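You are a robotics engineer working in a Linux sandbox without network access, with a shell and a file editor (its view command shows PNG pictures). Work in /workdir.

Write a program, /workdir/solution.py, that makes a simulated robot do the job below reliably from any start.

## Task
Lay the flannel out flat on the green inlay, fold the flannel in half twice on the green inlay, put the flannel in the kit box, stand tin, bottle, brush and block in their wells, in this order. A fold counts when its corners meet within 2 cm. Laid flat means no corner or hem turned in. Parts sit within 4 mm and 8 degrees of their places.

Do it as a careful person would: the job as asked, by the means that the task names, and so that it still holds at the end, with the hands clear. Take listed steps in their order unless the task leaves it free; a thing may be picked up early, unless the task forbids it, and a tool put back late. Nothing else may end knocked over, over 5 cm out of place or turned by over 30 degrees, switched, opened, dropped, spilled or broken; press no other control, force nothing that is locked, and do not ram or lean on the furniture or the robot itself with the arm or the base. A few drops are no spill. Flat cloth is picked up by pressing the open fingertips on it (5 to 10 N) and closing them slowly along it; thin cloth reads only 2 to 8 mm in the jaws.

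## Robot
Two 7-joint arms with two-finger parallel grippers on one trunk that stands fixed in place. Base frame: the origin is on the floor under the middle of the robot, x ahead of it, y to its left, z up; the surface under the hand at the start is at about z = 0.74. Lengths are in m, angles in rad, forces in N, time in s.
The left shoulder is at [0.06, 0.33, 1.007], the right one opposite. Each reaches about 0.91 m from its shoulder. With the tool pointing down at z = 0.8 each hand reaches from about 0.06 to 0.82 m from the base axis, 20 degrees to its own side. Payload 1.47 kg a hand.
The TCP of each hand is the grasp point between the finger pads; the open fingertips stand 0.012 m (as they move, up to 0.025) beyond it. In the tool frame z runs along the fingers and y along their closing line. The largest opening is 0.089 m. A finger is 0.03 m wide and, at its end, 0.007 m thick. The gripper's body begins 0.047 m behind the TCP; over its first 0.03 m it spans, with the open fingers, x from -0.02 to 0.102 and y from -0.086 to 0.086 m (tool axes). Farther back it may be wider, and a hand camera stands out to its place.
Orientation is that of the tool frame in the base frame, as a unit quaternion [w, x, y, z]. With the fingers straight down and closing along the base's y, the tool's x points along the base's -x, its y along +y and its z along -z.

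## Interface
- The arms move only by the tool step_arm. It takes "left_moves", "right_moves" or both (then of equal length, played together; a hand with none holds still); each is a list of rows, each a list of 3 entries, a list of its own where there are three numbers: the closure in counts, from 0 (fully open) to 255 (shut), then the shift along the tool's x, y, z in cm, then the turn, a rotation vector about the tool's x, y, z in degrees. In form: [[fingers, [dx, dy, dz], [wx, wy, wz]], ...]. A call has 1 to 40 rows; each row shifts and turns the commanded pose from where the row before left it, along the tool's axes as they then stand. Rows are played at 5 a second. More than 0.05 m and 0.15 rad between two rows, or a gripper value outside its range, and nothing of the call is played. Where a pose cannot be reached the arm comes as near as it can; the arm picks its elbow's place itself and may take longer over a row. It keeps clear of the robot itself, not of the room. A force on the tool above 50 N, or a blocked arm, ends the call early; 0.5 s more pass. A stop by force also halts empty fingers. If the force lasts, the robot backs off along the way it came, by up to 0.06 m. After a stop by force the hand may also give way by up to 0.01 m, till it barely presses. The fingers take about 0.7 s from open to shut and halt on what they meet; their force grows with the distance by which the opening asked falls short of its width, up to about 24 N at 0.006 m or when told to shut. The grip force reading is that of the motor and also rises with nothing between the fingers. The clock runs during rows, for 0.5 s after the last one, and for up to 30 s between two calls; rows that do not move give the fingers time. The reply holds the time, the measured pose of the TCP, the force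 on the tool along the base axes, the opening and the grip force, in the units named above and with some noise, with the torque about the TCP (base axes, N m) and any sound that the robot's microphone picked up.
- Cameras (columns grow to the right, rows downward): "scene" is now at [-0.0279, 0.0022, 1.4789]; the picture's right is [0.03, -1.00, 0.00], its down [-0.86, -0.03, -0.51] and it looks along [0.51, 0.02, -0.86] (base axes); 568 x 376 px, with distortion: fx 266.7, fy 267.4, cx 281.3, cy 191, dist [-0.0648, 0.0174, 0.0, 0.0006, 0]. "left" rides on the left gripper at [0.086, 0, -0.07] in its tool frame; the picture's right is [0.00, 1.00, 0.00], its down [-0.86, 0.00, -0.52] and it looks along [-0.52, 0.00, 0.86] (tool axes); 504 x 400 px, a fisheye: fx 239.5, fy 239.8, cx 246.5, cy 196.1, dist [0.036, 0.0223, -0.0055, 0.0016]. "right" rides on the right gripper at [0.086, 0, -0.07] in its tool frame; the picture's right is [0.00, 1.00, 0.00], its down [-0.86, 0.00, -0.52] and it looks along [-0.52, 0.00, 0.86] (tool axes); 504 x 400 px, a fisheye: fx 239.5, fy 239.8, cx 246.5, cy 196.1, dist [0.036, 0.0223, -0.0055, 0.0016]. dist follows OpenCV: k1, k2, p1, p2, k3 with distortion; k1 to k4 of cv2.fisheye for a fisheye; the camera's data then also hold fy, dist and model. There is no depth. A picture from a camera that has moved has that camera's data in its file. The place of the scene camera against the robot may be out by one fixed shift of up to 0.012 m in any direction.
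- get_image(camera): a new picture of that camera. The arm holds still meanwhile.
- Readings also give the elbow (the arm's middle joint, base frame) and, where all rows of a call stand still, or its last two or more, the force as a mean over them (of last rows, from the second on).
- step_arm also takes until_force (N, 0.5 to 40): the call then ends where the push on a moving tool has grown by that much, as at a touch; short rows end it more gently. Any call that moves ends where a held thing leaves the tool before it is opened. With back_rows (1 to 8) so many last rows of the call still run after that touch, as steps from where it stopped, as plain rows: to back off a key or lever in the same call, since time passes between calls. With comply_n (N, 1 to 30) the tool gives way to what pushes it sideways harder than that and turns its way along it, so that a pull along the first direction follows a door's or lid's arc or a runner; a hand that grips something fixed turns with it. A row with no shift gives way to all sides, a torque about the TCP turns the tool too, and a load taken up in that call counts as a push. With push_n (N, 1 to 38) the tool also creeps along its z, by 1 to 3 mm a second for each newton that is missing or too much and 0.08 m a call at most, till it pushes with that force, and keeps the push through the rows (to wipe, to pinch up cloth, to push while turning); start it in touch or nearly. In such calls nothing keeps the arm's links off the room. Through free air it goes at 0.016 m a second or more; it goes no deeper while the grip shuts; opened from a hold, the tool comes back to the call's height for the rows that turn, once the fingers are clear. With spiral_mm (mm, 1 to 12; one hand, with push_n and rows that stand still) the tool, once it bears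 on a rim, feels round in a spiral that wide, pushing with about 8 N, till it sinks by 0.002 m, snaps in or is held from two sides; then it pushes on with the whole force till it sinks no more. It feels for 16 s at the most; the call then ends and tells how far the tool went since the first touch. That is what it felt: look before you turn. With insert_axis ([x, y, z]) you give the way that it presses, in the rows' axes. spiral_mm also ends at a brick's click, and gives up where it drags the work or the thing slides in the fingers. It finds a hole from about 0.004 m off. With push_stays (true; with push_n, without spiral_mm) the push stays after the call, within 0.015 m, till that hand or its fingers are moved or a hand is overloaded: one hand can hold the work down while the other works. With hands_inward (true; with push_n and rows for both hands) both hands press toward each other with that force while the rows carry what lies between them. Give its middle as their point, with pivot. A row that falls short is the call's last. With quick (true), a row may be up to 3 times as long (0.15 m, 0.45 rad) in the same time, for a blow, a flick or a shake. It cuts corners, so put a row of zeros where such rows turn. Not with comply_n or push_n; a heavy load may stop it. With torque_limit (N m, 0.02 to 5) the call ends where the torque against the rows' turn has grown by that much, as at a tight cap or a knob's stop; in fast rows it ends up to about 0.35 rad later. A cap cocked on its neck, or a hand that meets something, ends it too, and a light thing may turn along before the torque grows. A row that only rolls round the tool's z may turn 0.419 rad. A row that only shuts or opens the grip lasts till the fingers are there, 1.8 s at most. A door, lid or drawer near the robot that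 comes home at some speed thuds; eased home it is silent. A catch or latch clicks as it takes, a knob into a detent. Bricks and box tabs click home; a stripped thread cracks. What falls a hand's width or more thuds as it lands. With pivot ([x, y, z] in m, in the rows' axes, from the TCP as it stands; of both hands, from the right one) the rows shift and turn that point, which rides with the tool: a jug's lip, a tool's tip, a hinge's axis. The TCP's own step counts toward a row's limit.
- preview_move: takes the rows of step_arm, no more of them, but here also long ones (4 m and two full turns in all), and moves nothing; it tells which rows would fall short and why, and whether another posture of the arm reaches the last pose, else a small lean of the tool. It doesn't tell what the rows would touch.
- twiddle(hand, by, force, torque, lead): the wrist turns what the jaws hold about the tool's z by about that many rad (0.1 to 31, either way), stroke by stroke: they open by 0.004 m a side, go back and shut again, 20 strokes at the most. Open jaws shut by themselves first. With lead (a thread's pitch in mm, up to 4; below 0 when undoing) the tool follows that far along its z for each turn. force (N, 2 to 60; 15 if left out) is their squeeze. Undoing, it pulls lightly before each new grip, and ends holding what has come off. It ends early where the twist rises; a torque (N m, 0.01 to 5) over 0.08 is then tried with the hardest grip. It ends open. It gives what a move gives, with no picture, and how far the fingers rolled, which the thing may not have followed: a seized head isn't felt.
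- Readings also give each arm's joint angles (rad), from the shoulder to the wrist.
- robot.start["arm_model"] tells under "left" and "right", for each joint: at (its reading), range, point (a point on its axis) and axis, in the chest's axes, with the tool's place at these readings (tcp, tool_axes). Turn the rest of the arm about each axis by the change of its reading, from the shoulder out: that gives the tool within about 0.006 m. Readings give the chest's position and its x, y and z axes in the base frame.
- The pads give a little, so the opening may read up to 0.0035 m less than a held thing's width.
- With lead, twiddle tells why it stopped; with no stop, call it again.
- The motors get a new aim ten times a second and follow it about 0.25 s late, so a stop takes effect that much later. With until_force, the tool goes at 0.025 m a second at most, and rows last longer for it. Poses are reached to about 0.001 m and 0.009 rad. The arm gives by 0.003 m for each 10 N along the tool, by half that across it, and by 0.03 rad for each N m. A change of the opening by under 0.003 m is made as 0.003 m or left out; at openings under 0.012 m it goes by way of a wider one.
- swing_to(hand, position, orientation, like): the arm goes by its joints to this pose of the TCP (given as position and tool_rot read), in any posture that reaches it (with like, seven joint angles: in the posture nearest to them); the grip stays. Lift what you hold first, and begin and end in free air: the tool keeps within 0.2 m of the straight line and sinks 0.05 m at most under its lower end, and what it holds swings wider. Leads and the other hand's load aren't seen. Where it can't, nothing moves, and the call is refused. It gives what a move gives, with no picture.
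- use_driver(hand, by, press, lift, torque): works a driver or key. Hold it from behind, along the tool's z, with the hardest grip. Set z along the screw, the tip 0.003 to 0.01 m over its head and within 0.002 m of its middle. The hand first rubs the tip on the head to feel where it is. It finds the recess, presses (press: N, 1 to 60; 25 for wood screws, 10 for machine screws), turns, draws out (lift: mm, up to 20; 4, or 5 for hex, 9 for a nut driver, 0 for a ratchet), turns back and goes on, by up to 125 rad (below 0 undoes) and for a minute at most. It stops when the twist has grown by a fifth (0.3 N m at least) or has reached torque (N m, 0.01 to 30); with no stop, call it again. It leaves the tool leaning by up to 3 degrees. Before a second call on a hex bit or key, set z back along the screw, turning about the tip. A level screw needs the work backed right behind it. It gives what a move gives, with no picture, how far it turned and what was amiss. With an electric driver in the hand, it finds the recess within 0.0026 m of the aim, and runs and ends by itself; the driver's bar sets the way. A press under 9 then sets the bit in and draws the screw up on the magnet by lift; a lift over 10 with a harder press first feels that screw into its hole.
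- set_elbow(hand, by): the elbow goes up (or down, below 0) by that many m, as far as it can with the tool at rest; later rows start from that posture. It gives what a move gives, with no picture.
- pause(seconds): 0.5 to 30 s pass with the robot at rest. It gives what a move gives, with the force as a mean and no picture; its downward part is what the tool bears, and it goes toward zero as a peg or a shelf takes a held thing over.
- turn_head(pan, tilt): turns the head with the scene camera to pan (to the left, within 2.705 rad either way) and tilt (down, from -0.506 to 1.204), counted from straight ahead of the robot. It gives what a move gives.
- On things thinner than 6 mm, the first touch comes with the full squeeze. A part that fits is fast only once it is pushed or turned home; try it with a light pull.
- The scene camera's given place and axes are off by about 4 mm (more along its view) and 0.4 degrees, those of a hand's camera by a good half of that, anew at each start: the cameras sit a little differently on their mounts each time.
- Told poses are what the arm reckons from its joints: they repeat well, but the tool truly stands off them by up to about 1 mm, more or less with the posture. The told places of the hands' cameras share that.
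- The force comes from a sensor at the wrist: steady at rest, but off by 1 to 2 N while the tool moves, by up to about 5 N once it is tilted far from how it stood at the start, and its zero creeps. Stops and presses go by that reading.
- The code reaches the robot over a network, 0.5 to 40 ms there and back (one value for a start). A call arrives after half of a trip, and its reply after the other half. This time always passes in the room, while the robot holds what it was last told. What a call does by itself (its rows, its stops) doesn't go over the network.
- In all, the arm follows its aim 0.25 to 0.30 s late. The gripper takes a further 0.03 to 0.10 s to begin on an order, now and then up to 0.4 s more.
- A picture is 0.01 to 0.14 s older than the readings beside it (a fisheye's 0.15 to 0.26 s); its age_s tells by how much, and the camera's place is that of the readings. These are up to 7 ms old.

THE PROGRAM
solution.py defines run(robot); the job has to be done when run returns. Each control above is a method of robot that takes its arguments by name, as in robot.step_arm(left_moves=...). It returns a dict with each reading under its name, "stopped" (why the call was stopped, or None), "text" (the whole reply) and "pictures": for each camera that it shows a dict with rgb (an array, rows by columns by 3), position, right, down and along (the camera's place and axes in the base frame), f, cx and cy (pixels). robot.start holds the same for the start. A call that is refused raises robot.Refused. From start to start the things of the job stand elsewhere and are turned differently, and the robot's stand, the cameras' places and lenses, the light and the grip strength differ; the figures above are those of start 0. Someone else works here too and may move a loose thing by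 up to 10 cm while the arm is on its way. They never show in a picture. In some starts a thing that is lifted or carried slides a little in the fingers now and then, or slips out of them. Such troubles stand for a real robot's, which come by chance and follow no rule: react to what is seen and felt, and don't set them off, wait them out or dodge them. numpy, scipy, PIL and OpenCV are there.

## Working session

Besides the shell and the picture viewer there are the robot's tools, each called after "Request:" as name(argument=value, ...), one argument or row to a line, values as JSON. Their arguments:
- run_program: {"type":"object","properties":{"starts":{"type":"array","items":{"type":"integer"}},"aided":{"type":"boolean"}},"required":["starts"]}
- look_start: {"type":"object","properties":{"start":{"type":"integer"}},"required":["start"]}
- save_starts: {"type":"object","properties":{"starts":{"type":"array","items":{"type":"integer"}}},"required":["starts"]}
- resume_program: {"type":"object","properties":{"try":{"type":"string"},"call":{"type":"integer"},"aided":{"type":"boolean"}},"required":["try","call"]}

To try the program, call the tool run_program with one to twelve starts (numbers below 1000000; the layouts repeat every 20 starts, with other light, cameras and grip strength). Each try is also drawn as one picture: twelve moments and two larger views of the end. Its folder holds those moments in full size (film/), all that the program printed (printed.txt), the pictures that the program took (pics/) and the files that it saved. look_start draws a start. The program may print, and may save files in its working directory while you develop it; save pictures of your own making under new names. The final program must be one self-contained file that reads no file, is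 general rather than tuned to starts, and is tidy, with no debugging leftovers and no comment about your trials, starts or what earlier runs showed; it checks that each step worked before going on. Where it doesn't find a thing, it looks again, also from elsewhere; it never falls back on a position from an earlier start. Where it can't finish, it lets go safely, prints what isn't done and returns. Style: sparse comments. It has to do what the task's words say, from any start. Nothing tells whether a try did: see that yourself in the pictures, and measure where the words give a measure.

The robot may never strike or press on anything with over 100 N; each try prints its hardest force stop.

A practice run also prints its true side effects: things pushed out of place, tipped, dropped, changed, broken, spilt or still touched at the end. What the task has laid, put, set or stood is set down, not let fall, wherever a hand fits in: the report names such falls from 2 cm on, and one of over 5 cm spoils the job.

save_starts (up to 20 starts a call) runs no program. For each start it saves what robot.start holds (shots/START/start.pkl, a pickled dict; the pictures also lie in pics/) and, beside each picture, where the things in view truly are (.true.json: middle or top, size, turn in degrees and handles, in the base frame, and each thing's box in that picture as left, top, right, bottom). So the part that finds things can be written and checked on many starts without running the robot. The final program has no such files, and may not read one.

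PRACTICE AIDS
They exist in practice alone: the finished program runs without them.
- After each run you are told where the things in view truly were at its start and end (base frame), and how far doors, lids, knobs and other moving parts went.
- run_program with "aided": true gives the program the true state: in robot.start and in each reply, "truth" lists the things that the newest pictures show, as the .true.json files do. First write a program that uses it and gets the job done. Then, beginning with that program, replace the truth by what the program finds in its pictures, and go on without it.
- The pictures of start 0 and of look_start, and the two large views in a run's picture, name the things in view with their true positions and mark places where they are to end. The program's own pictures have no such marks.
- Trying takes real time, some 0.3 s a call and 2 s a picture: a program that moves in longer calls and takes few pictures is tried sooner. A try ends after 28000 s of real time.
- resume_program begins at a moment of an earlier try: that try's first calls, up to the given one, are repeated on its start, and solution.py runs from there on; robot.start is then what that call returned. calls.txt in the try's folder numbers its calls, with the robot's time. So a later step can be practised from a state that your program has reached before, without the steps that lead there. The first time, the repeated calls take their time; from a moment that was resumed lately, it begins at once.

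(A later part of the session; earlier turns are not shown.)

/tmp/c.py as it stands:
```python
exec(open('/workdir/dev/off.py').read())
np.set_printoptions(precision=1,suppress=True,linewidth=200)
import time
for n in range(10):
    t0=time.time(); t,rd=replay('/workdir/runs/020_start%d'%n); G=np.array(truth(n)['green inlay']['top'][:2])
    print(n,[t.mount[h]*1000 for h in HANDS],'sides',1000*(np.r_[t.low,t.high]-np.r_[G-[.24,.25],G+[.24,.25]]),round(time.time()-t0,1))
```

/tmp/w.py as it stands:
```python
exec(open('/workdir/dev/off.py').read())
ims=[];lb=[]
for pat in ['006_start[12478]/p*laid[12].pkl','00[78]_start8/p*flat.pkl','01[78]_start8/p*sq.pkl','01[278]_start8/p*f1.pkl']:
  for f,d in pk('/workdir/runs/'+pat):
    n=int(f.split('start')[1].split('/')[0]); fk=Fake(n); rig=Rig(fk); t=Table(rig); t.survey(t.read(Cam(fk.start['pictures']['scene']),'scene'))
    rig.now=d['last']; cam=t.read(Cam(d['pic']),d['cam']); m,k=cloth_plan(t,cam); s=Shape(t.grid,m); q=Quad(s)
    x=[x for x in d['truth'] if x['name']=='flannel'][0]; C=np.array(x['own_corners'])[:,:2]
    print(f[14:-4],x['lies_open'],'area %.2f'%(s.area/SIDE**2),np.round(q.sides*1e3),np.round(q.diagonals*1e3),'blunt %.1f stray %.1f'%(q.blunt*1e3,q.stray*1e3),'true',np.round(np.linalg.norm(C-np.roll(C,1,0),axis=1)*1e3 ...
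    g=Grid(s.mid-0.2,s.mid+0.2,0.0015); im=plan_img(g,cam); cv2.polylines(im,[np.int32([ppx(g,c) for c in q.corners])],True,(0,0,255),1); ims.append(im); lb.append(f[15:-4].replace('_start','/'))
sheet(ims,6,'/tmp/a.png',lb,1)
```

```bash
cd /workdir && cat src/00_head.py src/30_rig.py src/40_table.py
```

```text
import itertools

import cv2
import numpy as np
from scipy import ndimage, optimize
from scipy.spatial.transform import Rotation

HANDS = ('left', 'right')
SIDES = {'left': 1, 'right': -1}
EYE = np.array([0.086, 0.0, -0.07])
UP = np.array([0.0, 0.0, 1.0])


class Trouble(Exception):
    """A step could not be done."""


class Unreachable(Trouble):
    """An arm can't take a pose."""


def unit(v):
    v = np.asarray(v, float)
    return v / (np.linalg.norm(v) + 1e-12)


def norm(v):
    return float(np.linalg.norm(v))


def wrap(deg, period=360.0):
    return (deg + period / 2) % period - period / 2


def bearing(v):
    return float(np.degrees(np.arctan2(v[1], v[0])))


def toward(deg):
    return np.array([np.cos(np.radians(deg)), np.sin(np.radians(deg))])


def across(v):
    return np.array([-v[1], v[0]], float)


def at(xy, z):
    return np.array([xy[0], xy[1], z], float)


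def ramp(x, zero, one):
    return np.clip((x - zero) / (one - zero), 0.0, 1.0)


def turn(rotvec):
    return cv2.Rodrigues(np.asarray(rotvec, float))[0]


def turn_of(R):
    return Rotation.from_matrix(R).as_rotvec()


def spin(deg):
    return turn(UP * np.radians(deg))


def aim(heading, lean=(0.0, 0.0)):
    """Tool axes with the camera side toward a heading and the fingers leaning off the plumb line (degrees)."""
    tilt = turn(np.radians([lean[1], -lean[0], 0.0]))
    return tilt @ spin(heading) @ np.diag([1.0, -1.0, -1.0])


def aim_of(R):
    z = R[:, 2]
    lean = unit(z[:2]) * np.degrees(np.arctan2(norm(z[:2]), -z[2]))
    return bearing(turn(np.radians([-lean[1], lean[0], 0.0])) @ R[:, 0]), lean


OPENINGS = [0.0, 0.0056, 0.0121, 0.0187, 0.0328, 0.0468, 0.068, 0.0887]
COUNTS = [255, 240, 220, 200, 160, 120, 60, 0]


# Balls that wrap a gripper and its camera: x, y, z in the tool's axes, and radius.
HAND_BALLS = np.array([
    [0, 0.01, 0.005, 0.02], [0, -0.01, 0.005, 0.02], [0, 0.03, -0.055, 0.027], [0, -0.03, -0.055, 0.027],
    [0, 0.018, -0.1, 0.037], [0, -0.018, -0.1, 0.037], [0, 0, -0.16, 0.048], [0, 0, -0.205, 0.045],
    [0, 0, -0.255, 0.047], [-0.04, 0, -0.1, 0.026], [0.097, 0, -0.085, 0.023], [0.06, 0, -0.11, 0.016]])


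def fingertip(opening):
    """How far the fingertips stand beyond the TCP."""
    return float(np.interp(opening, [0.03, 0.045, 0.06, 0.075, 0.0887], [0.025, 0.0235, 0.021, 0.0172, 0.012]))


def finger_balls(opening):
    """Small balls that wrap the two fingers, as in HAND_BALLS."""
    heights = np.linspace(fingertip(opening) - 0.0035, -0.03, 7)
    radii = 0.0035 + 0.14 * (heights[0] - heights)
    return np.array([(x * (0.015 - r), y * (opening / 2 + r), z, r)
                     for z, r in zip(heights, radii) for x in (-1, 0, 1) for y in (-1, 1)])


def counts(width):
    return int(round(np.interp(width, OPENINGS, COUNTS)))


class Rig:
    """The two arms and the cameras, commanded in the base frame."""

    def __init__(self, robot):
        self.robot = robot
        self.now = robot.start
        chest = np.array(self.now['chest position'], float)
        self.chain = {h: Chain(self.now['arm_model'][h], chest, self.now['chest axes']) for h in HANDS}
        self.wall, self.ceiling = -np.inf, np.inf
        self.opening = {h: self.width(h) if self.width(h) > 0.009 else 0.0 for h in HANDS}

    def call(self, name, **args):
        reply = getattr(self.robot, name)(**args)
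        if 'left_position' in reply:
            self.now = reply
        return reply

    def look(self, camera):
        return Cam(self.call('get_image', camera=camera)['pictures'][camera])

    def place(self, hand):
        return np.array(self.now[hand + '_position'], float)

    def axes(self, hand):
        w, x, y, z = self.now[hand + '_tool_rot']
        return Rotation.from_quat([x, y, z, w]).as_matrix()

    def joints(self, hand):
        return np.array(self.now[hand + '_joint angles'], float)

    def width(self, hand):
        return float(self.now[hand + '_gripper_width'])

    def force(self, hand):
        return np.array(self.now.get(hand + '_mean force', self.now[hand + '_force']), float)

    def azimuth(self, hand, p):
        return bearing(p[:2] - self.chain[hand].point[0][:2])

    def elbow_turn(self, hand, p, R):
        """The third joint's angle: the right arm reaches left partly by it, to keep its elbow off the wall."""
        return 0.5 * np.radians(max(self.azimuth(hand, p - 0.15 * R[:, 2]), 0.0)) if hand == 'right' else 0.0

    def posture(self, hand, p, R):
        """Joint angles for a pose with the elbow up; None if out of reach."""
        chain = self.chain[hand]
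        side = chain.axis[0][2]
        az = self.azimuth(hand, p - 0.15 * R[:, 2])
        roll, third = np.radians(wrap(aim_of(R)[0] - az)), self.elbow_turn(hand, p, R)
        q = chain.solve(p, R, [side * np.radians(az) - third, 0.2, third, 1.9, 0, 1.0, -side * roll], lean=third)
        if q is None:
            return None
        q[[4, 6]] = wrap(q[[4, 6]], 2 * np.pi)
        return q if chain.allows(q) else None

    def comfortable(self, hand, p, R, bend=0.75):
        q = self.posture(hand, p, R)
        return q is not None and bend < q[3] < 2.97 and self.off_wall(hand, q) > 0.008

    def off_wall(self, hand, q):
        points, radii = self.balls(hand, q, 0.0887)
        return np.min(points[:, 1] - radii) - self.wall

    def reach(self, hand, place, heading, lean=(0.0, 0.0), along=None):
        """The pose place(axes) with no more added lean (outward, or only along a line) than the arm needs."""
        out = toward(self.azimuth(hand, place(aim(heading, lean))))
        if along is not None:
            out = along * np.sign(along @ out)
        for more in sorted(range(-30, 46, 3), key=abs):
            R = aim(heading, lean + more * out)
            if self.comfortable(hand, place(R), R, 0.96):
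                return place(R), R
        raise Unreachable

    def swing(self, hand, p, R):
        """Go to a pose by the joints, higher up if the hand would dip toward the table on the way."""
        p0, R0 = self.place(hand), self.axes(hand)
        for lift in (0.0, 0.05, 0.1):
            q0 = self.chain[hand].solve(p0 + lift * UP, R0, self.joints(hand))
            q1 = self.posture(hand, p + lift * UP, R)
            if q0 is None or q1 is None:
                return
            path = [self.balls(hand, q, 0.0887) for q in np.linspace(q0, q1, 16)]
            sides, lows = np.array([np.min(points[:, 1:] - radii[:, None], 0) for points, radii in path]).T
            if sides.min() < min(sides[0] - 0.004, self.wall):
                return
            if lows.min() > min(lows[0] - lift, lows[-1] - lift, self.ceiling) - 0.005:
                break
        if lift and self.move({hand: [(p0 + lift * UP, None)]}):
            return
        x, y, z, w = Rotation.from_matrix(R).as_quat()
        try:
            reply = self.call('swing_to', hand=hand, position=(p + lift * UP).tolist(),
                              orientation=[w, x, y, z], like=q1.tolist())
        except self.robot.Refused:
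            return
        if reply['stopped']:
            raise Unreachable('the %s arm is blocked' % hand)
        if lift:
            self.move({hand: [(p, R)]}, rest=1)

    def balls(self, hand, q, opening):
        tcp, R, points, axes = self.chain[hand].frames(q)
        local = HAND_BALLS[:, :3].copy()
        local[:4, 1] += np.sign(local[:4, 1]) * opening * np.array([0.45, 0.45, 0.35, 0.35])
        elbow, wrist = points[3], points[5]
        bend = wrist + axes[4] * (axes[4] @ (elbow - wrist))
        fore, yoke = bend - wrist, wrist - 0.055 * axes[5]
        limb = [wrist, yoke, yoke + 0.2 * fore, wrist + 0.45 * fore, wrist + 0.7 * fore, bend, elbow]
        return np.vstack([tcp + local @ R.T, limb]), np.r_[HAND_BALLS[:, 3], 0.05, 0.047, 0.042, 0.058, 0.058, 0.07, 0.11]

    def room(self, q, opening):
        """The least gap between the two arms, or from an arm to the wall."""
        (a, ra), (b, rb) = (self.balls(h, q[h], opening[h]) for h in HANDS)
        between = np.min(np.linalg.norm(a[:, None] - b, axis=-1) - ra[:, None] - rb)
        return min(between, np.min(b[:, 1] - rb) - self.wall + 0.004)

    def rehearse(self, poses, q=None, clearance=None):
        """Follow poses in thought as the arm would; gives the least gap (-1 if it can't) and the last joints."""
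        q = dict(q or {h: self.joints(h) for h in HANDS})
        opening, gap = dict(self.opening), np.inf
        for stage in zip(*poses.values()):
            for hand, (p, R, width) in zip(poses, stage):
                q[hand], opening[hand] = self.chain[hand].solve(p, R, q[hand], rounds=10), width
                if q[hand] is None or not self.chain[hand].allows(q[hand]):
                    return -1.0, None
                if clearance:
                    gap = min(gap, clearance(hand, q[hand], width))
            gap = min(gap, self.room(q, opening))
            if gap < -0.01:
                return gap, None
        return gap, q

    def route(self, ways, step=0.045, rate=0.12, start=None):
        """Rows' poses through each hand's waypoints (place, axes[, opening]); None keeps the value."""
        state = dict(start or {h: (self.place(h), self.axes(h), self.opening[h]) for h in ways})
        poses = {h: [] for h in ways}
        for stage in zip(*ways.values()):
            legs, rows = {}, 1
            for hand, point in zip(ways, stage):
                p0, R0, w0 = state[hand]
                p1, R1, w1 = [old if new is None else new for new, old in zip((*point, None), state[hand])]
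                (h0, l0), (h1, l1) = aim_of(R0), aim_of(R1)
                a0, a1 = self.azimuth(hand, p0), self.azimuth(hand, p1)
                twist = wrap(h1 - h0)
                if max(norm(l0), norm(l1)) < 40 and abs(twist) > 12:
                    twist = a1 + wrap(h1 - a1) - a0 - wrap(h0 - a0)  # never through the wrist's end stop
                swept = np.radians(np.hypot(twist, norm(l1 - l0)))
                rows = max(rows, int(np.ceil(norm(p1 - p0) / step)), int(np.ceil(swept / rate)))
                legs[hand] = (p0, p1 - p0, h0, twist, l0, l1 - l0, w0, w1 - w0)
                state[hand] = (np.asarray(p1, float), R1, w1)
            for hand, (p0, dp, h0, dh, l0, dl, w0, dw) in legs.items():
                poses[hand] += [(p0 + u * dp, aim(h0 + u * dh, l0 + u * dl), w0 + u * dw)
                                for u in np.arange(1, rows + 1) / rows]
        return poses

    def play(self, poses, **options):
        rows = {}
        for hand, path in poses.items():
            p, R = self.place(hand), self.axes(hand)
            rows[hand] = []
            for q, S, width in path:
                rows[hand].append([counts(width), np.round(R.T @ (q - p) * 100, 4).tolist(),
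                                   np.round(np.degrees(turn_of(R.T @ S)), 4).tolist()])
                p, R = q, S
        for i in range(0, max(map(len, rows.values())), 40):
            reply = self.call('step_arm', **{h + '_moves': r[i:i + 40] for h, r in rows.items()}, **options)
            for hand, path in poses.items():
                self.opening[hand] = path[min(i + 39, len(path) - 1)][2]
            if reply['stopped']:
                return reply['stopped']
        return None

    def move(self, ways, step=0.045, rate=0.12, rest=0, **options):
        poses = self.route(ways, step, rate)
        return self.play({h: path + path[-1:] * rest for h, path in poses.items()}, **options)

    def fly(self, ways, drift=0.7):
        """Free moves of empty hands: along the waypoints if the arms can, else by the joints to the last one."""
        poses = self.route(ways, 0.09, 0.26)
        gap, q = self.rehearse(poses)
        if gap > 0.004 and all(abs(q[h][2] - self.elbow_turn(h, *poses[h][-1][:2])) < drift for h in ways):
            if self.play({h: path + path[-1:] * 2 for h, path in poses.items()}, quick=True):
                return False
        if not self.arrived(poses):
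            try:
                for hand in list(ways) * len(ways):
                    if not self.arrived({hand: poses[hand]}):
                        self.swing(hand, *poses[hand][-1][:2])
            except Unreachable:
                return False
            widths = {h: path[-1][2] for h, path in poses.items() if counts(path[-1][2]) != counts(self.opening[h])}
            if widths and self.arrived(poses):
                self.grip(widths)
        return self.arrived(poses)

    def arrived(self, poses, slack=0.012):
        return all(norm(self.place(h) - path[-1][0]) < slack and norm(turn_of(self.axes(h).T @ path[-1][1])) < 0.06
                   for h, path in poses.items())

    def grip(self, widths, rows=1, rest=0, **options):
        moves = {}
        for hand, width in widths.items():
            way = list(np.linspace(self.opening[hand], width, rows + 1)[1:]) + [width] * rest
            moves[hand + '_moves'] = [[counts(w), [0, 0, 0], [0, 0, 0]] for w in way]
            self.opening[hand] = width
        return self.call('step_arm', **moves, **options)['stopped']


WALL_MARGIN = 0.012


class Grid:
    """A plan view of the table: cell (i, j) lies at origin + cell * (i, j)."""

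    def __init__(self, low, high, cell):
        self.origin, self.cell = np.array(low[:2], float), cell
        self.shape = tuple(np.ceil((np.array(high[:2]) - self.origin) / cell).astype(int))
        self.xy = self.world(np.stack(np.indices(self.shape), -1))

    def world(self, ij):
        return self.origin + self.cell * np.asarray(ij, float)

    def index(self, xy):
        return (np.asarray(xy)[..., :2] - self.origin) / self.cell

    def warp(self, cam, image, z, fill=0.0):
        px = cam.project(np.dstack([self.xy, np.full(self.shape, z)])).astype(np.float32)
        return cv2.remap(image.astype(np.float32), px[..., 0], px[..., 1], cv2.INTER_LINEAR,
                         borderMode=cv2.BORDER_CONSTANT, borderValue=(fill,) * 4)

    def read(self, plan, xy):
        ij = self.index(xy)
        return ndimage.map_coordinates(plan.astype(np.float32), np.moveaxis(ij, -1, 0), order=1)

    def outline(self, mask):
        found, _ = cv2.findContours(mask.astype(np.uint8), cv2.RETR_EXTERNAL, cv2.CHAIN_APPROX_NONE)
        return self.world(max(found, key=cv2.contourArea)[:, 0, ::-1])


def disc(radius):
    r = int(np.ceil(radius))
    return (np.hypot(*np.mgrid[-r:r + 1, -r:r + 1]) <= radius + 0.01).astype(np.uint8)


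def grow(mask, radius):
    return cv2.dilate(mask.astype(np.uint8), disc(radius)) > 0


def shrink(mask, radius):
    return cv2.erode(mask.astype(np.uint8), disc(radius)) > 0


def largest(mask):
    labels, n = ndimage.label(mask)
    if n == 0:
        return mask
    return labels == 1 + np.argmax(np.bincount(labels.ravel())[1:])


def tints(cam, balance=(0.0, 0.0), blur=0.7):
    """Per pixel: log red/green and log blue/green less a camera's cast, and the brightness."""
    rgb = cv2.GaussianBlur(cam.rgb.astype(np.float32), (0, 0), blur)
    logs = np.log(rgb + 4)
    return logs[..., 0] - logs[..., 1] - balance[0], logs[..., 2] - logs[..., 1] - balance[1], rgb.max(-1)


def own_gripper(cam, p, R, opening):
    """The pixels of a hand camera that its gripper or the lens' rim may cover."""
    rows, cols = np.indices((cam.h, cam.w))
    hidden = np.uint8((np.hypot(cols - cam.c[0], rows - cam.c[1]) > 1.1 * cam.f[0]) | (rows - cam.c[1] > 138))
    profile = np.array([(0, 0.001), (0.009, 0.001), (0, -0.055), (0.03, -0.045), (0.06, -0.06)])
    profile += (opening / 2 - 0.0007, fingertip(opening))
    for side in (-1, 1):
        finger = np.array([(x, side * y, z) for x in (-0.016, 0.016) for y, z in profile])
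        cv2.fillConvexPoly(hidden, cv2.convexHull(np.int32(np.round(cam.project(p + finger @ R.T)))), 1)
    return hidden > 0


class Table:
    """The table top with the green inlay, and each camera's colour cast measured on the inlay."""

    def __init__(self, rig):
        self.rig = rig
        self.z = 0.74
        rig.ceiling = self.z + 0.1
        self.balance = {}
        self.mount = {}

    def weigh(self, cam, camera):
        red, blue, value = tints(cam, blur=2.0)
        usable = (value > 50) & ~cam.hidden
        if camera in HANDS:
            xy = cam.on_plane(np.moveaxis(np.indices((cam.h, cam.w))[::-1], 0, -1), self.z)[..., :2]
            usable &= np.all((xy > self.low) & (xy < self.high), -1)
        if usable.sum() > 3000:
            green = largest(usable & (red < np.percentile(red[usable], 2) + 0.06))
            self.balance[camera] = (float(np.median(red[green])), float(np.median(blue[green])))

    def read(self, cam, camera):
        cam.mounted(self.mount.get(camera, np.zeros(6)))
        cam.hidden = np.zeros((cam.h, cam.w), bool)
        if camera in HANDS:
            cam.hidden = own_gripper(cam, self.rig.place(camera), self.rig.axes(camera), self.rig.width(camera))
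        if camera not in self.balance:
            self.weigh(cam, camera)
        cam.cast = self.balance.get(camera, self.balance['scene'])
        cam.red, cam.blue, cam.value = tints(cam, cam.cast)
        wood = np.hypot(cam.red - 0.45, cam.blue + 0.29) < 0.06
        green = (np.hypot(cam.red, cam.blue) < 0.06) & ~cam.hidden
        cam.level = cam.value / np.median(np.r_[cam.value[wood], 1.25 * cam.value[green], 160.0])
        return cam

    def look(self, camera):
        return self.read(self.rig.look(camera), camera)

    def on_inlay(self, xy, margin=0.0):
        return bool(np.all(xy[:2] > self.low + margin) and np.all(xy[:2] < self.high - margin))

    def vantage(self, hand, xy, height, heading, lean=13.0):
        """The pose that puts a hand's camera at a height over a place."""
        eye = at(xy + 0.1 * height * toward(heading), self.z + height)
        return self.rig.reach(hand, lambda R: eye - R @ EYE, heading, lean * toward(heading))

    def parking(self, hand):
        side = SIDES[hand]
        p = at((max(self.mid[0] - 0.1, 0.4), self.mid[1] + side * 0.31), self.z + 0.25)
        return self.rig.reach(hand, lambda R: p, side * 30.0)

    def park(self, *hands):
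        return self.rig.fly({h: [(*self.parking(h), 0.04)] for h in hands or HANDS})

    def view(self, hand, xy, height, heading, lean=13.0, opening=0.0887):
        """A picture of a place from a hand's camera, or None if the hand can't get there."""
        try:
            pose = self.vantage(hand, xy, height, heading, lean)
        except Unreachable:
            return None
        return self.look(hand) if self.rig.fly({hand: [(*pose, opening)]}) else None

    def survey(self, cam):
        """Find the inlay and the table's right end, where the wall stands, in a scene picture."""
        grid = Grid((0.1, -1.0), (1.2, 0.8), 0.004)
        green = grid.warp(cam, (np.abs(cam.red) < 0.09) & (np.abs(cam.blue) < 0.1) & (cam.value > 40), self.z) > 0.5
        green = largest(grow(shrink(green, 2), 2))
        if green.sum() * grid.cell ** 2 < 0.08:
            return False
        points = grid.xy[green]
        low, high = points.min(0), points.max(0)
        if np.any(high - low < 0.42) or np.any(high - low > 0.56):
            return False
        self.low, self.high, self.mid = low, high, (low + high) / 2
        wood = grid.warp(cam, (cam.red > 0.3) & (cam.blue < -0.14), self.z) > 0.5
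        wood = grow(shrink(wood, 2), 2)[np.abs(grid.xy[:, 0, 0] - self.mid[0]) < 0.24]
        self.rig.wall = float(np.percentile(grid.xy[0, wood[wood.any(1)].argmax(1), 1], 20)) + WALL_MARGIN
        self.grid = Grid((self.low[0] - 0.06, self.rig.wall), self.high + (0.12, 0.2), 0.002)
        return True

    def border(self, cam):
        """Pixels on the inlay's border, and the side that each lies on: near, right, far, left."""
        offsets = np.arange(-0.035, 0.0351, 0.0005)
        rgb = (cam.rgb / 255.0) ** 2.2
        warmth = rgb[..., 0] - rgb[..., 1] * np.exp(2.2 * cam.cast[0])
        pixels, sides = [], []
        for side in range(4):
            axis, out = side % 2, np.eye(3)[side % 2] * (1 if side > 1 else -1)
            run = np.arange(self.low[1 - axis] + 0.03, self.high[1 - axis] - 0.03, 0.006)
            spots = np.full((len(run), 3), self.z)
            spots[:, axis], spots[:, 1 - axis] = (self.high if side > 1 else self.low)[axis], run
            lines = spots[:, None] + offsets[:, None] * out
            red, warm, hidden = cam.sample(cam.red, lines), cam.sample(warmth, lines), cam.sample(cam.hidden, lines, 1.0)
            for line, tint, level, unseen in zip(lines, red, warm, hidden):
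                i = int(np.argmax(tint > 0.22))
                if not 14 <= i < len(offsets) - 16 or unseen[i - 14:i + 16].any():
                    continue
                if np.abs(tint[i - 14:i - 8]).max() < 0.1 and tint[i + 8:i + 16].min() > 0.34:
                    low, high = level[i - 12:i - 8].mean(), level[i + 8:i + 12].mean()
                    share = np.clip((level[i - 8:i + 9] - low) / (high - low), -0.1, 1.1)
                    pixels.append(cam.project(line[i + 8] - out * 0.0005 * (share.sum() - 0.5)))
                    sides.append(side)
        return np.reshape(pixels, (-1, 2)), np.array(sides, int)

    def fit_mounts(self, cams):
        """The hand cameras' mount errors under which the inlay's border is one rectangle in all pictures."""
        seen = [(HANDS.index(hand), cam, *self.border(cam)) for hand, cam in cams]
        seen = [(k, cam, cam.rays(px) @ cam.rot, sides) for k, cam, px, sides in seen if len(sides) > 10]
        scale = np.r_[[0.002] * 3, [0.004] * 3]
        rough = np.r_[self.low - self.mid, self.high - self.mid, 0.0]

        def misfit(v):
            parts = [v[:12], (v[12:] - rough) / 0.02]
            for k, cam, rays, sides in seen:
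                cam.mounted(v[6 * k:6 * k + 6] * scale)
                d = rays @ cam.rot.T
                distance = (self.z - cam.pos[2]) / d[:, 2]
                xy = ((cam.pos + d * distance[:, None])[:, :2] - self.mid) @ turn(UP * v[16])[:2, :2]
                off = xy[np.arange(len(sides)), sides % 2] - v[12:16][sides]
                parts.append(off * -d[:, 2] / (0.002 * distance + 0.0004))
            return np.concatenate(parts)

        best = optimize.least_squares(misfit, np.r_[np.zeros(12), rough], loss='soft_l1').x
        self.mount.update(left=best[:6] * scale, right=best[6:12] * scale)
        self.rig.wall += (best[13] + best[15]) / 2
        self.low, self.high = self.mid + best[12:14], self.mid + best[14:16]
        self.mid = (self.low + self.high) / 2

    def calibrate(self):
        cams = []
        self.park()
        for hand in HANDS:
            middle, corner = self.mid + (-0.05, SIDES[hand] * 0.06), self.mid + (-0.2, SIDES[hand] * 0.19)
            az = self.rig.azimuth(hand, corner)
            views = [(middle, 0.42, 0), (middle, 0.42, -90), *[(corner, 0.23, az + a) for a in (-140, -50, 45, 135)],
                     (middle, 0.42, 90)]
            cams += [(hand, cam) for cam in (self.view(hand, *view) for view in views) if cam]
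            self.park(hand)
        self.fit_mounts(cams)
```

```bash
cd /workdir && cat dev/harness.py dev/h2.py dev/h3.py dev/x4.py dev/x6.py lg.sh dev/w.py dev/c.py
```

```text
import time, pickle, os
LOG=open('log.txt','w')
def log(*a):
    print(*[np.round(x,3).tolist() if isinstance(x,np.ndarray) else (round(x,4) if isinstance(x,float) else x) for x in a],file=LOG,flush=True)
SIG={0: [0.3876, 0.0573, 1.0599, 0.3857, -0.2556, 1.0872], 1: [0.3799, 0.0943, 1.0846, 0.4148, -0.2048, 1.0568], 2: [0.4628, -0.0019, 1.0597, 0.3746, -0.272, 1.0838], 3: [0.4435, 0.131, 0.9928, 0.4373, -0.3595, 1.0657], 4: [0.5456, 0.023, 1.0247, 0.4425, -0.3324, 1.0427], 5: [0.458, 0.0667, 1.0228, 0.4466, -0.4063, 1.0471], 6: [0.459, 0.1976, 1.0661, 0.4168, -0.201, 1.0218], 7: [0.4353, 0.1566, 1.0369, 0.4126, -0.2095, 1.0839], 8: [0.5431, 0.2445, 0.9837, 0.4229, -0.1883, 1.0356], 9: [0.4124, 0.2106, 1.0703, 0.4273, -0.1774, 1.0203], 10: [0.4446, 0.128, 1.0173, 0.4519, -0.3261, 0.9855], 11: [0.3824, 0.0851, 1.0727, 0.4457, -0.3304, 0.9954], 12: [0.382, 0.0863, 1.0654, 0.4189, -0.1965, 1.0215], 13: [0.4242, 0.1855, 1.0547, 0.4494, -0.2082, 0.9867], 14: [0.4311, 0.1686, 1.0001, 0.5445, -0.2361, 0.9974], 15: [0.4528, 0.096, 1.0515, 0.4699, -0.4212, 1.0164], 16: [0.3804, 0.0925, 1.0735, 0.4689, -0.2561, 1.003], 17: [0.3783, 0.1026, 1.0764, 0.4141, -0.206, 1.0503], 18: [0.445, 0.1275, 1.0225, 0.4028, -0.2274, 1.0442], 19: [0.4343, 0.158, 0.996, 0.4686, -0.256, 0.9996]}
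def layout(robot):
    v=np.array(robot.start['left_position']+robot.start['right_position'])
    return min(SIG,key=lambda k:np.linalg.norm(v-SIG[k]))
STATE={'n':0,'truth':None,'tag':'','t0':time.time()}
_call=Rig.call
def call(self,name,**k):
    t=time.time(); STATE['n']+=1
    try: r=_call(self,name,**k)
    except self.robot.Refused as e:
        log('#',STATE['n'],name,'REFUSED',e); raise
    if r.get('truth'): STATE['truth']=r['truth']
    extra=[l for l in r['text'].split('head pan')[-1].split('\n')[1:] if not l.startswith('stopped')] if 'head pan' in r['text'] else ''
    hs=[h for h in HANDS if h+'_moves' in k or k.get('hand')==h]
    log('#',STATE['n'],name,k.get('camera',''),'t=%s'%r.get('t'),'(%.0f)'%(time.time()-t),(r.get('stopped') or '')[:110],extra or '',
        *['%s %s F%s w%s/%s'%(h[0],r[h+'_position'],r[h+'_force'],r[h+'_gripper_width'],r[h+'_finger_force']) for h in hs if h+'_position' in r])
    if name=='get_image':
        pickle.dump({'pic':r['pictures'][k['camera']],'cam':k['camera'],'truth':r.get('truth'),'last':{a:b for a,b in self.now.items() if a not in('pictures','arm_model')}},open('p%03d_%s.pkl'%(STATE['n'],STATE['tag'] or k['camera']),'wb'))
    return r
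Rig.call=call
_play=Rig.play
def play(self,poses,**k):
    why=_play(self,poses,**k)
    off={h:norm(self.place(h)-p[-1][0]) for h,p in poses.items()}
    if not why and max(off.values())>0.004 and not k.get('push_n'): log('   SHORT',{h:round(v,3) for h,v in off.items()},[l for l in self.now['text'].split('\n') if not l.startswith(('left_','right_','chest','head','t:'))],*[self.joints(h) for h in off])
    return why
Rig.play=play
def true(name,top=False):
    for x in STATE['truth'] or []:
        if x['name']==name and (name!='kit box' or ('top' in x)==top): return x
def corners(say=True):
    f=true('flannel')
    if f and say: log('   TRUE cloth',f['own_corners'],f['lies_open'],f['top_z'],{k:v for k,v in f.items() if k not in('own_corners','lies_open','top_z','name','corners','centre')})
    return f and np.array(f['own_corners'])
def snap(rig,cam,tag):
    STATE['tag']=tag; c=rig.look(cam); STATE['tag']=''; return c
def boot(robot,n):
    "rig and table at a resumed moment of start n"
    s=pickle.load(open('/workdir/shots/%d/start.pkl'%n,'rb'))
    robot.start.setdefault('arm_model',s['arm_model'])
    if 'left_position' not in robot.start: robot.start.update(robot.pause(seconds=0.5))
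    rig=Rig(robot); t=Table(rig); t.survey(t.read(Cam(s['pictures']['scene']),'scene')); STATE['truth']=robot.start.get('truth'); return rig,t
def save_state(scene):
    t=scene.table
    pickle.dump({'table':{k:v for k,v in t.__dict__.items() if k not in('rig','grid')},'wall':t.rig.wall,'box':(scene.box.mid,scene.box.yaw,scene.box.z),'things':[(x.kind.name,x.mid,x.axes) for x in scene.things.values()]},open('state.pkl','wb'))
def boot2(robot,run):
    n=int(run.split('start')[-1])%20
    rig,t=boot(robot,n); s=pickle.load(open('/workdir/runs/%s/state.pkl'%run,'rb')); t.__dict__.update(s['table']); rig.wall=s['wall']
    sc=Scene(t); sc.box=Box(*s['box']); K={k.name:k for k in KINDS}; sc.things={n:Thing(K[n],m,a) for n,m,a in s['things']}
    return rig,t,sc
def variant():
    "next number from a counter shared by parallel tries"
    for k in range(100):
        try: os.mkdir('/workdir/state/v%d'%k); return k
        except FileExistsError: pass
FULL={'tin':'polish tin','bottle':'cleaner bottle','brush':'round brush','block':'buffing block'}
def cmp(th):
    x=th and true(FULL[th.kind.name])
    return th and (th.kind.name,np.round(th.mid,4).tolist(),'tilt %.1f match %.2f'%(th.tilt,th.match),x and ('err',np.round((th.mid-x['centre'])*1e3,1).tolist(),x['tilt']))
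def wrapm(cls,name,after,tag=None):
    f=getattr(cls,name)
    def g(self,*a,**k):
        if tag: STATE['tag']=tag
        r=f(self,*a,**k); after(self,r,*a); return r
    setattr(cls,name,g)
wrapm(Scene,'survey',lambda s,r,*a:log('SURVEY',s.box.mid,s.box.yaw,*[cmp(t) for t in s.things.values()]),'survey')
wrapm(Scene,'inspect',lambda s,r,*a:log('INSPECT',cmp(r)),'insp')
wrapm(Scene,'study_box',lambda s,r,*a:log('BOX',s.box.mid.round(4).tolist(),s.box.yaw,true('kit box') and true('kit box')['centre']),'box')
wrapm(Scene,'is_seated',lambda s,r,k,c:log('SEATED',r,k.name,s.box.well(k.name).round(4).tolist(),true(FULL[k.name])))
for nm in('seat','stand','lay'): wrapm(Stower,'plan_'+nm,lambda s,r,th,nm=nm:log('PLAN',nm,r and (np.round(th.held_from(*r[0]).axis,2).tolist(),np.round(r[1].mid,3).tolist(),round(aim_of(r[0][1])[0]))))
wrapm(Stower,'pick',lambda s,r,*a:log('PICK',r),'pre')
wrapm(Stower,'carry',lambda s,r,*a:log('CARRY',r))
wrapm(Stower,'insert',lambda s,r,*a:log('INSERT',r))
def cloth_obstacle(t,cam):
    m=cloth_plan(t,cam)[0]; g=t.grid; d=(ndimage.distance_transform_edt(~m)*g.cell).astype(np.float32); f=Scene.distance
    def distance(self,points,skip=None):
        ij=np.clip(np.round(g.index(points)).astype(int),0,np.array(g.shape)-1)
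        return np.minimum(f(self,points,skip),np.hypot(d[ij[...,0],ij[...,1]],np.maximum(points[...,2]-0.77,0))+0.02)
    Scene.distance=distance
def qs(s):
    q=Quad(s); return 'area %.2f sides %s diag %s blunt %.0f stray %.0f'%(s.area/SIDE**2,np.round(q.sides*1e3).astype(int).tolist(),np.round(q.diagonals*1e3).astype(int).tolist(),q.blunt*1e3,q.stray*1e3)
def tc():
    f=true('flannel')
    if not f: return ''
    C=np.array(f['own_corners']); D=np.round(1e3*np.array([norm(C[i]-C[j]) for i,j in((0,1),(1,2),(2,3),(3,0),(0,2),(1,3))])).astype(int).tolist()
    return '| open %s d %s'%(f['lies_open'],D)
def tuck(s):
    f=true('flannel')
    if not f or s.area<0.7*SIDE**2: return ''
    q=Quad(s); C=np.array(f['own_corners'])[:,:2]; k=q.facing(toward(0))
    return 'tuck FR,FL,NL,NR %s'%[int(1e3*np.linalg.norm(C-q.corners[(k+i)%4],axis=1).min()) for i in range(4)]
wrapm(Flannel,'overview',lambda s,r,*a:log('VIEW',STATE['n'],qs(r),tc(),tuck(r)),'over')
wrapm(Flannel,'closer',lambda s,r,sh,h,tip:r[1] is None and log('GONE',h,tip),'close')
wrapm(Flannel,'unmoved',lambda s,r,*a:r or log('MOVED'),'hover')
wrapm(Flannel,'draw_out',lambda s,r,*a:(STATE.update(tag='cone'),log('DRAW',STATE['n'],r)))
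wrapm(Flannel,'plan_spread',lambda s,r,*a:log('SPREAD',r and (np.round(r[0]['left'],2).tolist(),np.round(r[0]['right'],2).tolist(),[round(x) for x in r[2].values()],r[3])))
wrapm(Flannel,'hang_and_lay',lambda s,r,*a:log('LAID',STATE['n'],r,round(norm(np.subtract(*s.let_go_at)),3) if r else ''))
for nm in('square_up','fetch','flatten','fold','into_box'): wrapm(Flannel,nm,lambda s,r,*a,nm=nm:log(nm.upper(),STATE['n'],r if isinstance(r,bool) else ''))
wrapm(Flannel,'is_folded',lambda s,r,sh,k:log('FOLDED',k,r))
wrapm(Flannel,'is_in_box',lambda s,r,sh:log('INBOX',r,np.abs(s.scene.box.local(sh.line)-Box.BAY).max(0)))
wrapm(Pincers,'abandon',lambda s,r,*a:log('ABANDON',STATE['n']))
wrapm(Pincers,'pinch',lambda s,r,t,*a:log('PINCH',STATE['n'],r,[s.rig.width(h) for h in t[0]]))
wrapm(Pincers,'go',lambda s,r,*a:r or log('GOFAIL',STATE['n'],[s.rig.width(h) for h in HANDS]))
wrapm(Table,'fit_mounts',lambda *a:0); STATE['tag']='cal'
_run=run
def run(robot):
    STATE['truth']=robot.start.get('truth')
    try: _run(robot)
    except Exception:
        import traceback; log('CRASH',traceback.format_exc()); print('crash')
    log('END',STATE['n'],round(time.time()-STATE['t0']))
def run(robot):
    global ROUNDS
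    L=layout(robot); rig,t,sc=boot2(robot,'022_start%d'%L); f=Flannel(sc)
    ROUNDS=4
    t.park(); f.is_flat=lambda *a:False
    try: f.flatten()
    except Trouble: pass
    f.overview()
def flip(f,shape,a,b):
    hands=f.hands
    for a,b in ((a,b),(b,a)):
        e=unit(a-b); side=1 if across(e)@(shape.mid-a)>0 else -1
        tips,staying={'left':a,'right':b},{h:-SIDES[h]*e for h in HANDS}
        offsets={h:0.012*side*across(e)+CORNER*staying[h] for h in HANDS}
        for flips in FLIPS if abs(wrap(bearing(e)-90))<115 else []:
            headings={h:bearing(e)-90+fl for h,fl in zip(HANDS,flips)}
            try:
                wide,shut=({h:hands.pose(h,tips[h]+offsets[h]+slide*staying[h],0.004,headings[h]) for h in HANDS} for slide in (0.0,PINCH/2))
                stages=f.lay_flat(Hold(shut),f.home+(-side*0.11,0),-side)
            except Unreachable: continue
            if hands.feasible([shut,*stages[0],*stages[1]],wide):
                log('NOTE flip',a,b,side,flips)
                if not f.pinch_tips(shape,tips,offsets,headings,staying): return False
                if not f.hang_and_lay(f.home+(-side*0.11,0),-side,SIDE-2*CORNER-PINCH+0.003): return False
                snap(f.rig,'right','held'); hands.release(HANDS); return True
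def wipe(f,h,start,out,length,force=4,pic=False):
    rig,hands=f.rig,f.hands
    hd=wrap(bearing(out)+90-rig.azimuth(h,start),180)+rig.azimuth(h,start)
    p=hands.pose(h,start,0.003,hd); hands.hover({h:p},0.014)
    if pic: snap(rig,h,'pre')
    rig.move({h:[(p[0]+UP*0.03,p[1]),p]},0.03)
    ws=[0.014]*2+list(np.linspace(0.014,0.014+length,9)[1:])+[0.014+length]; R=rig.axes(h); rows=[]; w0=0.014
    for w in ws:
        rows.append([counts(w),(R.T@(at(out,0)*(w-w0)/2-UP*(fingertip(w0)-fingertip(w)))*100).tolist(),[0,0,0]]); w0=w
    rig.call('step_arm',push_n=force,**{h+'_moves':rows}); rig.opening[h]=w0
    if pic: snap(rig,h,'wiped')
    rig.move({h:[(rig.place(h)+UP*0.05,None)]})
    if pic: snap(rig,h,'post')
def wipe(f,h,start,out,length,force=6,tilt=2.0,pic=False):
    rig,hands=f.rig,f.hands
    hd=wrap(bearing(out)+90-rig.azimuth(h,start),180)+rig.azimuth(h,start)
    p=hands.pose(h,start,0.003,hd,tilt*out); hands.hover({h:p},0.014)
    if pic: snap(rig,h,'pre')
    rig.move({h:[(p[0]+UP*0.03,p[1]),p]},0.03)
    ws=[0.014]*2+list(np.linspace(0.014,0.014+length,9)[1:])+[0.014+length]; R=rig.axes(h); rows=[]; w0=0.014
    y=np.array([0,np.sign(R[:2,1]@out),0])
    for w in ws:
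        rows.append([counts(w),((y*(w-w0)/2+np.array([0,0,fingertip(w0)-fingertip(w)]))*100).tolist(),[0,0,0]]); w0=w
    rig.call('step_arm',push_n=force,**{h+'_moves':rows}); rig.opening[h]=w0
    if pic: snap(rig,h,'wiped')
    rig.move({h:[(rig.place(h)+UP*0.05,None)]})
    if pic: snap(rig,h,'post')
def edge(f,h,c,inward,hd):
    t,hands=f.table,f.hands
    hands.hover({h:hands.pose(h,c+0.01*inward,0.0,hd)},0.03); STATE['tag']='edge'
    m=cloth_plan(t,t.look(h),0.004)[0]; P=t.grid.xy[m]; P=P[np.abs((P-c)@across(inward))<0.03]; d=((P-c)@inward).min()
    C=corners(False); j=np.argmin(np.linalg.norm(C[:,:2]-c,axis=1)); tip=(C[j,:2]-c)@inward
    log('NOTE edge %.0f tip %.0f side %.0f z %.0f'%(d*1e3,tip*1e3,(C[j,:2]-c)@across(inward)*1e3,(C[j,2]-t.z)*1e3)); return d,tip
#!/bin/bash
# compact cloth log: ./lg.sh 027 [starts]
r=$1; shift
for d in $(if [ $# -gt 0 ]; then for n in "$@"; do echo runs/${r}_start$n; done; else ls -d runs/${r}_start* | sort -V; fi); do echo "== $d"
grep -E "^(variant|VIEW|DRAW|SPREAD|PINCH|GOFAIL|GONE|MOVED|ABANDON|SQUARE_UP|FLATTEN|FOLD|FOLDED|INTO_BOX|INBOX|FETCH|CRASH|END|NOTE)" $d/log.txt | sed -E 's/^SPREAD.*, (-?1)\)/s\1/; s/^PINCH [0-9]+ True/P/; s/^DRAW [0-9]+ True/D/; s/, /,/g; s/0\.00//g; s/ FR,FL,NL,NR//; s/area 0?/a/; s/sides //; s/diag //; s/blunt /b/; s/stray /s/; s/open 0?//; s/ \| / /' | tr '\n' ' ' | sed 's/VIEW/\n/g'; echo; done
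exec(open('/workdir/dev/off.py').read())
# last overview of each round, one row per start
r=sys.argv[1]; cols=int(sys.argv[2]); starts=sys.argv[3].split(','); scale=float(sys.argv[4]) if len(sys.argv)>4 else 0.6; first=int(sys.argv[5]) if len(sys.argv)>5 else 1
ims=[];lb=[]
for n in starts:
    run='runs/%s_start%s'%(r,n); g=np.array(truth(int(n)%20)['green inlay']['top'][:2]); grid=Grid(g-[0.26,0.25],g+[0.23,0.25],0.0013); row=[]
    calls=[int(l.split()[1]) for l in open(run+'/log.txt') if l.startswith('VIEW')]
    for c in calls[first:first+cols]:
        fs=glob.glob(run+'/p%03d_*.pkl'%c)
        if not fs: continue
        d=pickle.load(open(fs[0],'rb')); i=plan_img(grid,Cam(d['pic']))
        for x in d['truth'] or []:
            if x['name']=='flannel':
                for k,p in enumerate(x['own_corners']): cv2.circle(i,ppx(grid,p),4,(0,0,255),1); cv2.putText(i,str(k),np.add(ppx(grid,p),4),0,0.5,(255,0,0))
        row.append((i,'%s/%d'%(n,c)))
    row+=[(np.zeros((9,9,3),np.uint8),'')]*(cols-len(row)); ims+=[x[0] for x in row]; lb+=[x[1] for x in row]
sheet(ims,cols if cols>5 else 2*cols,'/tmp/a.png',lb,scale)
exec(open('/workdir/dev/off.py').read())
# heap, cones and result of the first round
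r=sys.argv[1]; starts=sys.argv[2].split(','); ims=[];lb=[]; cols=4
for n in starts:
    run='runs/%s_start%s'%(r,n); g=np.array(truth(int(n)%20)['green inlay']['top'][:2]); grid=Grid(g-[0.26,0.25],g+[0.23,0.29],0.0014); row=[]
    calls=[int(l.split()[1]) for l in open(run+'/log.txt') if l.startswith('VIEW')]
    for f,d in pk(run+'/p*.pkl'):
        c=int(f.split('/')[-1][1:4])
        if c>calls[1] or not(c in calls or 'cone' in f): continue
        i=plan_img(grid,Cam(d['pic']))
        for x in d['truth'] or []:
            if x['name']=='flannel':
                for k,p in enumerate(x['own_corners']): cv2.circle(i,ppx(grid,p),4,(0,0,255),1); cv2.putText(i,str(k),np.add(ppx(grid,p),4),0,0.5,(255,0,0))
        # the next pinch
        import re
        for l in open(run+'/log.txt'):
            m=re.match(r'# (\d+) step_arm.*([lr]) \[([-.\d]+), ([-.\d]+), ([.\d]+)\]',l)
            if m and int(m[1])>c and float(m[5])<0.775 and c<calls[1]: cv2.drawMarker(i,ppx(grid,np.array([float(m[3]),float(m[4])])),(255,255,255),0,12,2); break
        row.append((i,'%s/%d'%(n,c)))
    row+=[(np.zeros((9,9,3),np.uint8),'')]*(cols-len(row)); ims+=[x[0] for x in row]; lb+=[x[1] for x in row]
sheet(ims,2*cols,'/tmp/a.png',lb,0.63)
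```

```bash
cd /workdir && python dev/c.py 034 0,1,2,3,4,5,6,7,8,9 && cp /tmp/a.png /tmp/b.png && python dev/w.py 034 4 0,1,2,3,4,5,6,7,8,9 0.62 && ./lg.sh 034 | cut -c1-220; cat /tmp/p.py
```

```text
== runs/034_start0

 6 a.27 [188,250,361,47] [382,197] b80 s22 .26 d [106,181,232,60,287,56]  P [49] D P [2] D P [32] 
 37 a.60 [283,311,121,350] [448,291] b23 s14 .58 d [153,294,283,284,435,153]  s-1 P [2,2] 
 58 a.93 [294,301,289,308] [439,403] b3 s14 .91 d [301,304,303,294,444,405] tuck [0,3,15,7] s1 P [2,2] 
 75 a.95 [298,302,308,302] [434,421] b17 s11 .92 d [275,288,310,304,440,389] tuck [34,5,10,8] s-1 P [16,23] 
 92 a.88 [295,289,298,276] [406,412] b13 s16 .84 d [269,273,306,290,425,376] tuck [33,3,10,22] 
== runs/034_start1

 7 a.28 [235,186,309,30] [324,237] b31 s23 .26 d [106,170,206,128,275,79]  P [2] D P [2] 
 28 a.58 [272,296,98,372] [433,304] b8 s21 .56 d [181,284,244,294,426,114]  s-1 P [71,24] 
 48 a.96 [295,313,316,298] [442,421] b27 s23 .93 d [273,282,312,307,446,381] tuck [41,5,1,9] s1 P [2,2] 
 65 a.92 [319,297,279,297] [418,424] b33 s23 .88 d [290,272,288,303,427,387] tuck [11,9,3,42] s1 ABANDON 69 
 75 a.92 [296,315,298,282] [423,419] b31 s22 .88 d [290,272,288,303,427,387] tuck [10,8,1,40] 
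== runs/034_start2

 4 a.28 [303,164,26,376] [388,173] b98 s32 .28 d [125,162,202,182,279,97]  P [2] D P [31] 
 25 a.75 [270,310,193,323] [423,355] b8 s7 .73 d [302,277,297,152,438,253] tuck [102,14,4,7] s-1 P [2,2] 
 39 a.94 [293,307,299,299] [430,417] b8 s11 .92 d [303,300,308,299,440,415] tuck [6,6,4,9] s1 P [2,2] 
 59 a.79 [276,294,256,285] [417,368] b30 s23 .77 d [289,292,293,211,355,408] tuck [6,24,9,77] s1 P [2,24] 
 76 a.76 [261,297,240,277] [386,374] b14 s22 .74 d [299,293,247,278,421,364] tuck [31,9,8,56] 
== runs/034_start3

 4 a.29 [249,173,35,295] [308,193] b46 s29 .28 d [90,179,232,162,269,141]  P [32] D P [19] D P [73] 
 35 a.66 [271,294,155,325] [404,336] b19 s17 .63 d [278,267,302,84,383,243]  s-1 P [24,27] 
 53 a.81 [273,304,233,306] [402,389] b18 s27 .78 d [270,301,297,201,400,350] tuck [34,3,46,1] s1 P [24,19] 
 70 a.85 [328,303,216,320] [437,380] b21 s15 .81 d [304,308,308,147,414,323] tuck [55,10,9,22] s-1 P [19,24] 
 88 a.90 [298,304,280,307] [438,402] b34 s26 .87 d [296,294,274,238,433,336] tuck [69,8,3,12] 
== runs/034_start4

 9 a.28 [312,124,81,397] [407,171] b127 s27 .27 d [105,153,190,82,258,56]  P [19] D P [15] D P [25] 
 42 a.52 [378,83,271,268] [414,295] b31 s24 .51 d [232,225,306,142,423,92]  SPREAD None P [25] D P [25] 
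 63 a.47 [256,304,41,396] [426,298] b8 s22 .46 d [299,260,287,204,431,95]  s-1 P [15,31] 
 77 a.80 [226,306,305,276] [411,373] b15 s20 .78 d [296,303,313,223,418,382] tuck [15,12,9,20] s1 P [19,19] 
 94 a.92 [292,302,306,284] [409,428] b7 s10 .89 d [305,291,300,296,417,426] tuck [3,14,5,9] 
== runs/034_start5

 7 a.30 [215,249,356,36] [379,216] b65 s22 .3 d [112,199,247,71,305,47]  P [2] D P [2] D P [72] 
 38 a.50 [282,261,64,369] [388,294] b25 s19 .49 d [248,206,147,243,365,79]  SPREAD None P [24] D P [24] D P [24] 
 70 a.33 [173,283,178,340] [454,200] b31 s21 .32 d [152,252,216,198,393,117]  P [48] D P [28] 
 90 a.38 [15,405,291,243] [420,233] b20 s23 .37 d [218,242,209,229,414,39]  P [2] D P [28] 
 114 a.44 [243,291,104,317] [415,243] b14 s15 .43 d [253,267,137,293,428,181]  
== runs/034_start6

 6 a.30 [201,236,327,48] [348,215] b51 s18 .29 d [112,192,244,64,294,57]  P [47] D P [23] D P [23] 
 38 a.65 [250,314,151,322] [400,343] b8 s20 .63 d [151,263,239,312,409,186]  s-1 P [2,2] 
 52 a.76 [287,266,296,241] [391,381] b28 s20 .72 d [207,272,194,299,363,334] tuck [71,45,9,5] s-1 P [2,23] 
 66 a.73 [299,283,281,218] [417,341] b20 s20 .7 d [247,286,196,307,361,377] tuck [45,28,10,7] s1 P [9,23] 
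 80 a.57 [298,217,182,246] [314,341] b31 s24 .54 d [142,296,139,237,292,308]  
== runs/034_start7

 6 a.26 [217,187,300,44] [326,216] b33 s14 .25 d [111,156,188,113,267,69]  P [19] D P [23] 
 27 a.50 [164,275,319,283] [438,221] b13 s17 .49 d [277,303,280,266,437,28]  s-1 P [3,19] 
 47 a.75 [256,321,275,229] [385,374] b16 s20 .74 d [301,289,210,302,407,368] tuck [17,30,39,6] s-1 P [19,19] 
 63 a.87 [290,309,296,265] [420,399] b10 s7 .84 d [271,292,301,307,426,402] tuck [1,9,2,17] s1 P [23,19] 
 80 a.92 [294,285,297,311] [426,414] b6 s8 .89 d [307,296,293,301,429,417] tuck [9,5,5,1] 
== runs/034_start8

 6 a.31 [226,287,366,15] [356,224] b75 s27 .3 d [103,163,248,105,263,103]  P [2] D P [24] 
 30 a.36 [408,58,163,365] [457,162] b28 s15 .36 d [157,283,289,143,432,49]  P [2] D P [36] 
 50 a.38 [403,136,197,421] [539,142] b81 s13 .37 d [161,295,291,159,448,31]  SPREAD None P [2] D P [16] D P [24] 
 81 a.46 [374,30,265,298] [397,264] b9 s11 .44 d [217,286,304,253,408,44]  s-1 P [16,32] GOFAIL 87 [16,32] ABANDON 89 
 92 a.43 [361,44,257,277] [395,255] b5 s11 .42 d [212,282,290,247,405,38]  
== runs/034_start9

 6 a.32 [252,222,312,22] [323,258] b38 s28 .29 d [93,179,213,101,269,57]  P [36] D P [2] D P [29] 
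 37 a.48 [373,36,295,293] [405,286] b25 s17 .47 d [269,275,280,257,411,13]  SPREAD None P [32] D P [2] 
 58 a.39 [348,42,240,282] [388,225] b3 s20 .38 d [229,295,293,207,414,24]  s-1 P [2,32] GOFAIL 65 [2,32] GOFAIL 65 [2,32] ABANDON 66 
 69 a.36 [149,224,239,239] [369,182] b9 s28 .36 d [233,268,261,213,411,27]  P [2] D P [36] 
 90 a.35 [58,397,201,338] [454,292] b24 s13 .33 d [161,285,301,152,432,18]  
exec(open('/workdir/dev/dry.py').read())
def feats(t,cam,sh,p):
    g=t.grid; V=np.log(g.warp(cam,cam.value,t.z+0.003)+4); d=np.linalg.norm(g.xy-p,axis=-1)
    out=ndimage.distance_transform_edt(~sh.mask)*g.cell; ins=ndimage.distance_transform_edt(sh.mask)*g.cell
    green=g.warp(cam,np.hypot(cam.red,cam.blue)<0.12,t.z)>0.5
    a=V[(d<0.035)&(out>0.004)&(out<0.012)&green]; b=V[(d<0.06)&(out>0.025)&green]
    I=(d<0.05)&(ins>0.005); G=ndimage.gaussian_gradient_magnitude(V,1.0)
    return round(100*(np.median(b)-np.mean(a)),1),round(100*V[I].std(),1),round(1000*G[I].mean(),1)
for r in('034','022'):
  for n in range(10):
    run='runs/%s_start%d'%(r,n); calls=[int(l.split()[1]) for l in open(run+'/log.txt') if l.startswith('VIEW')]
    if r=='022': continue
    rb=Dry(n); rig=Rig(rb); t=Table(rig); t.survey(t.read(Cam(rb.start['pictures']['scene']),'scene')); s=pickle.load(open('runs/022_start%d/state.pkl'%n,'rb')); t.__dict__.update(s['table'])
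    d=pickle.load(open(glob.glob(run+'/p%03d_*'%calls[0])[0],'rb')); rig.now=d['last']; cam=t.read(Cam(d['pic']),d['cam']); sh=Shape(t.grid,cloth_plan(t,cam)[0]); tips=sh.tips()
    C=np.array([x for x in d['truth'] if x['name']=='flannel'][0]['own_corners'])[:,:2]
    print(n,' | '.join('%s %d %s'%('C' if norm(p-C[2])<0.02 else '-',a,' '.join(map(str,feats(t,cam,sh,p)))) for p,i,a in tips))
```

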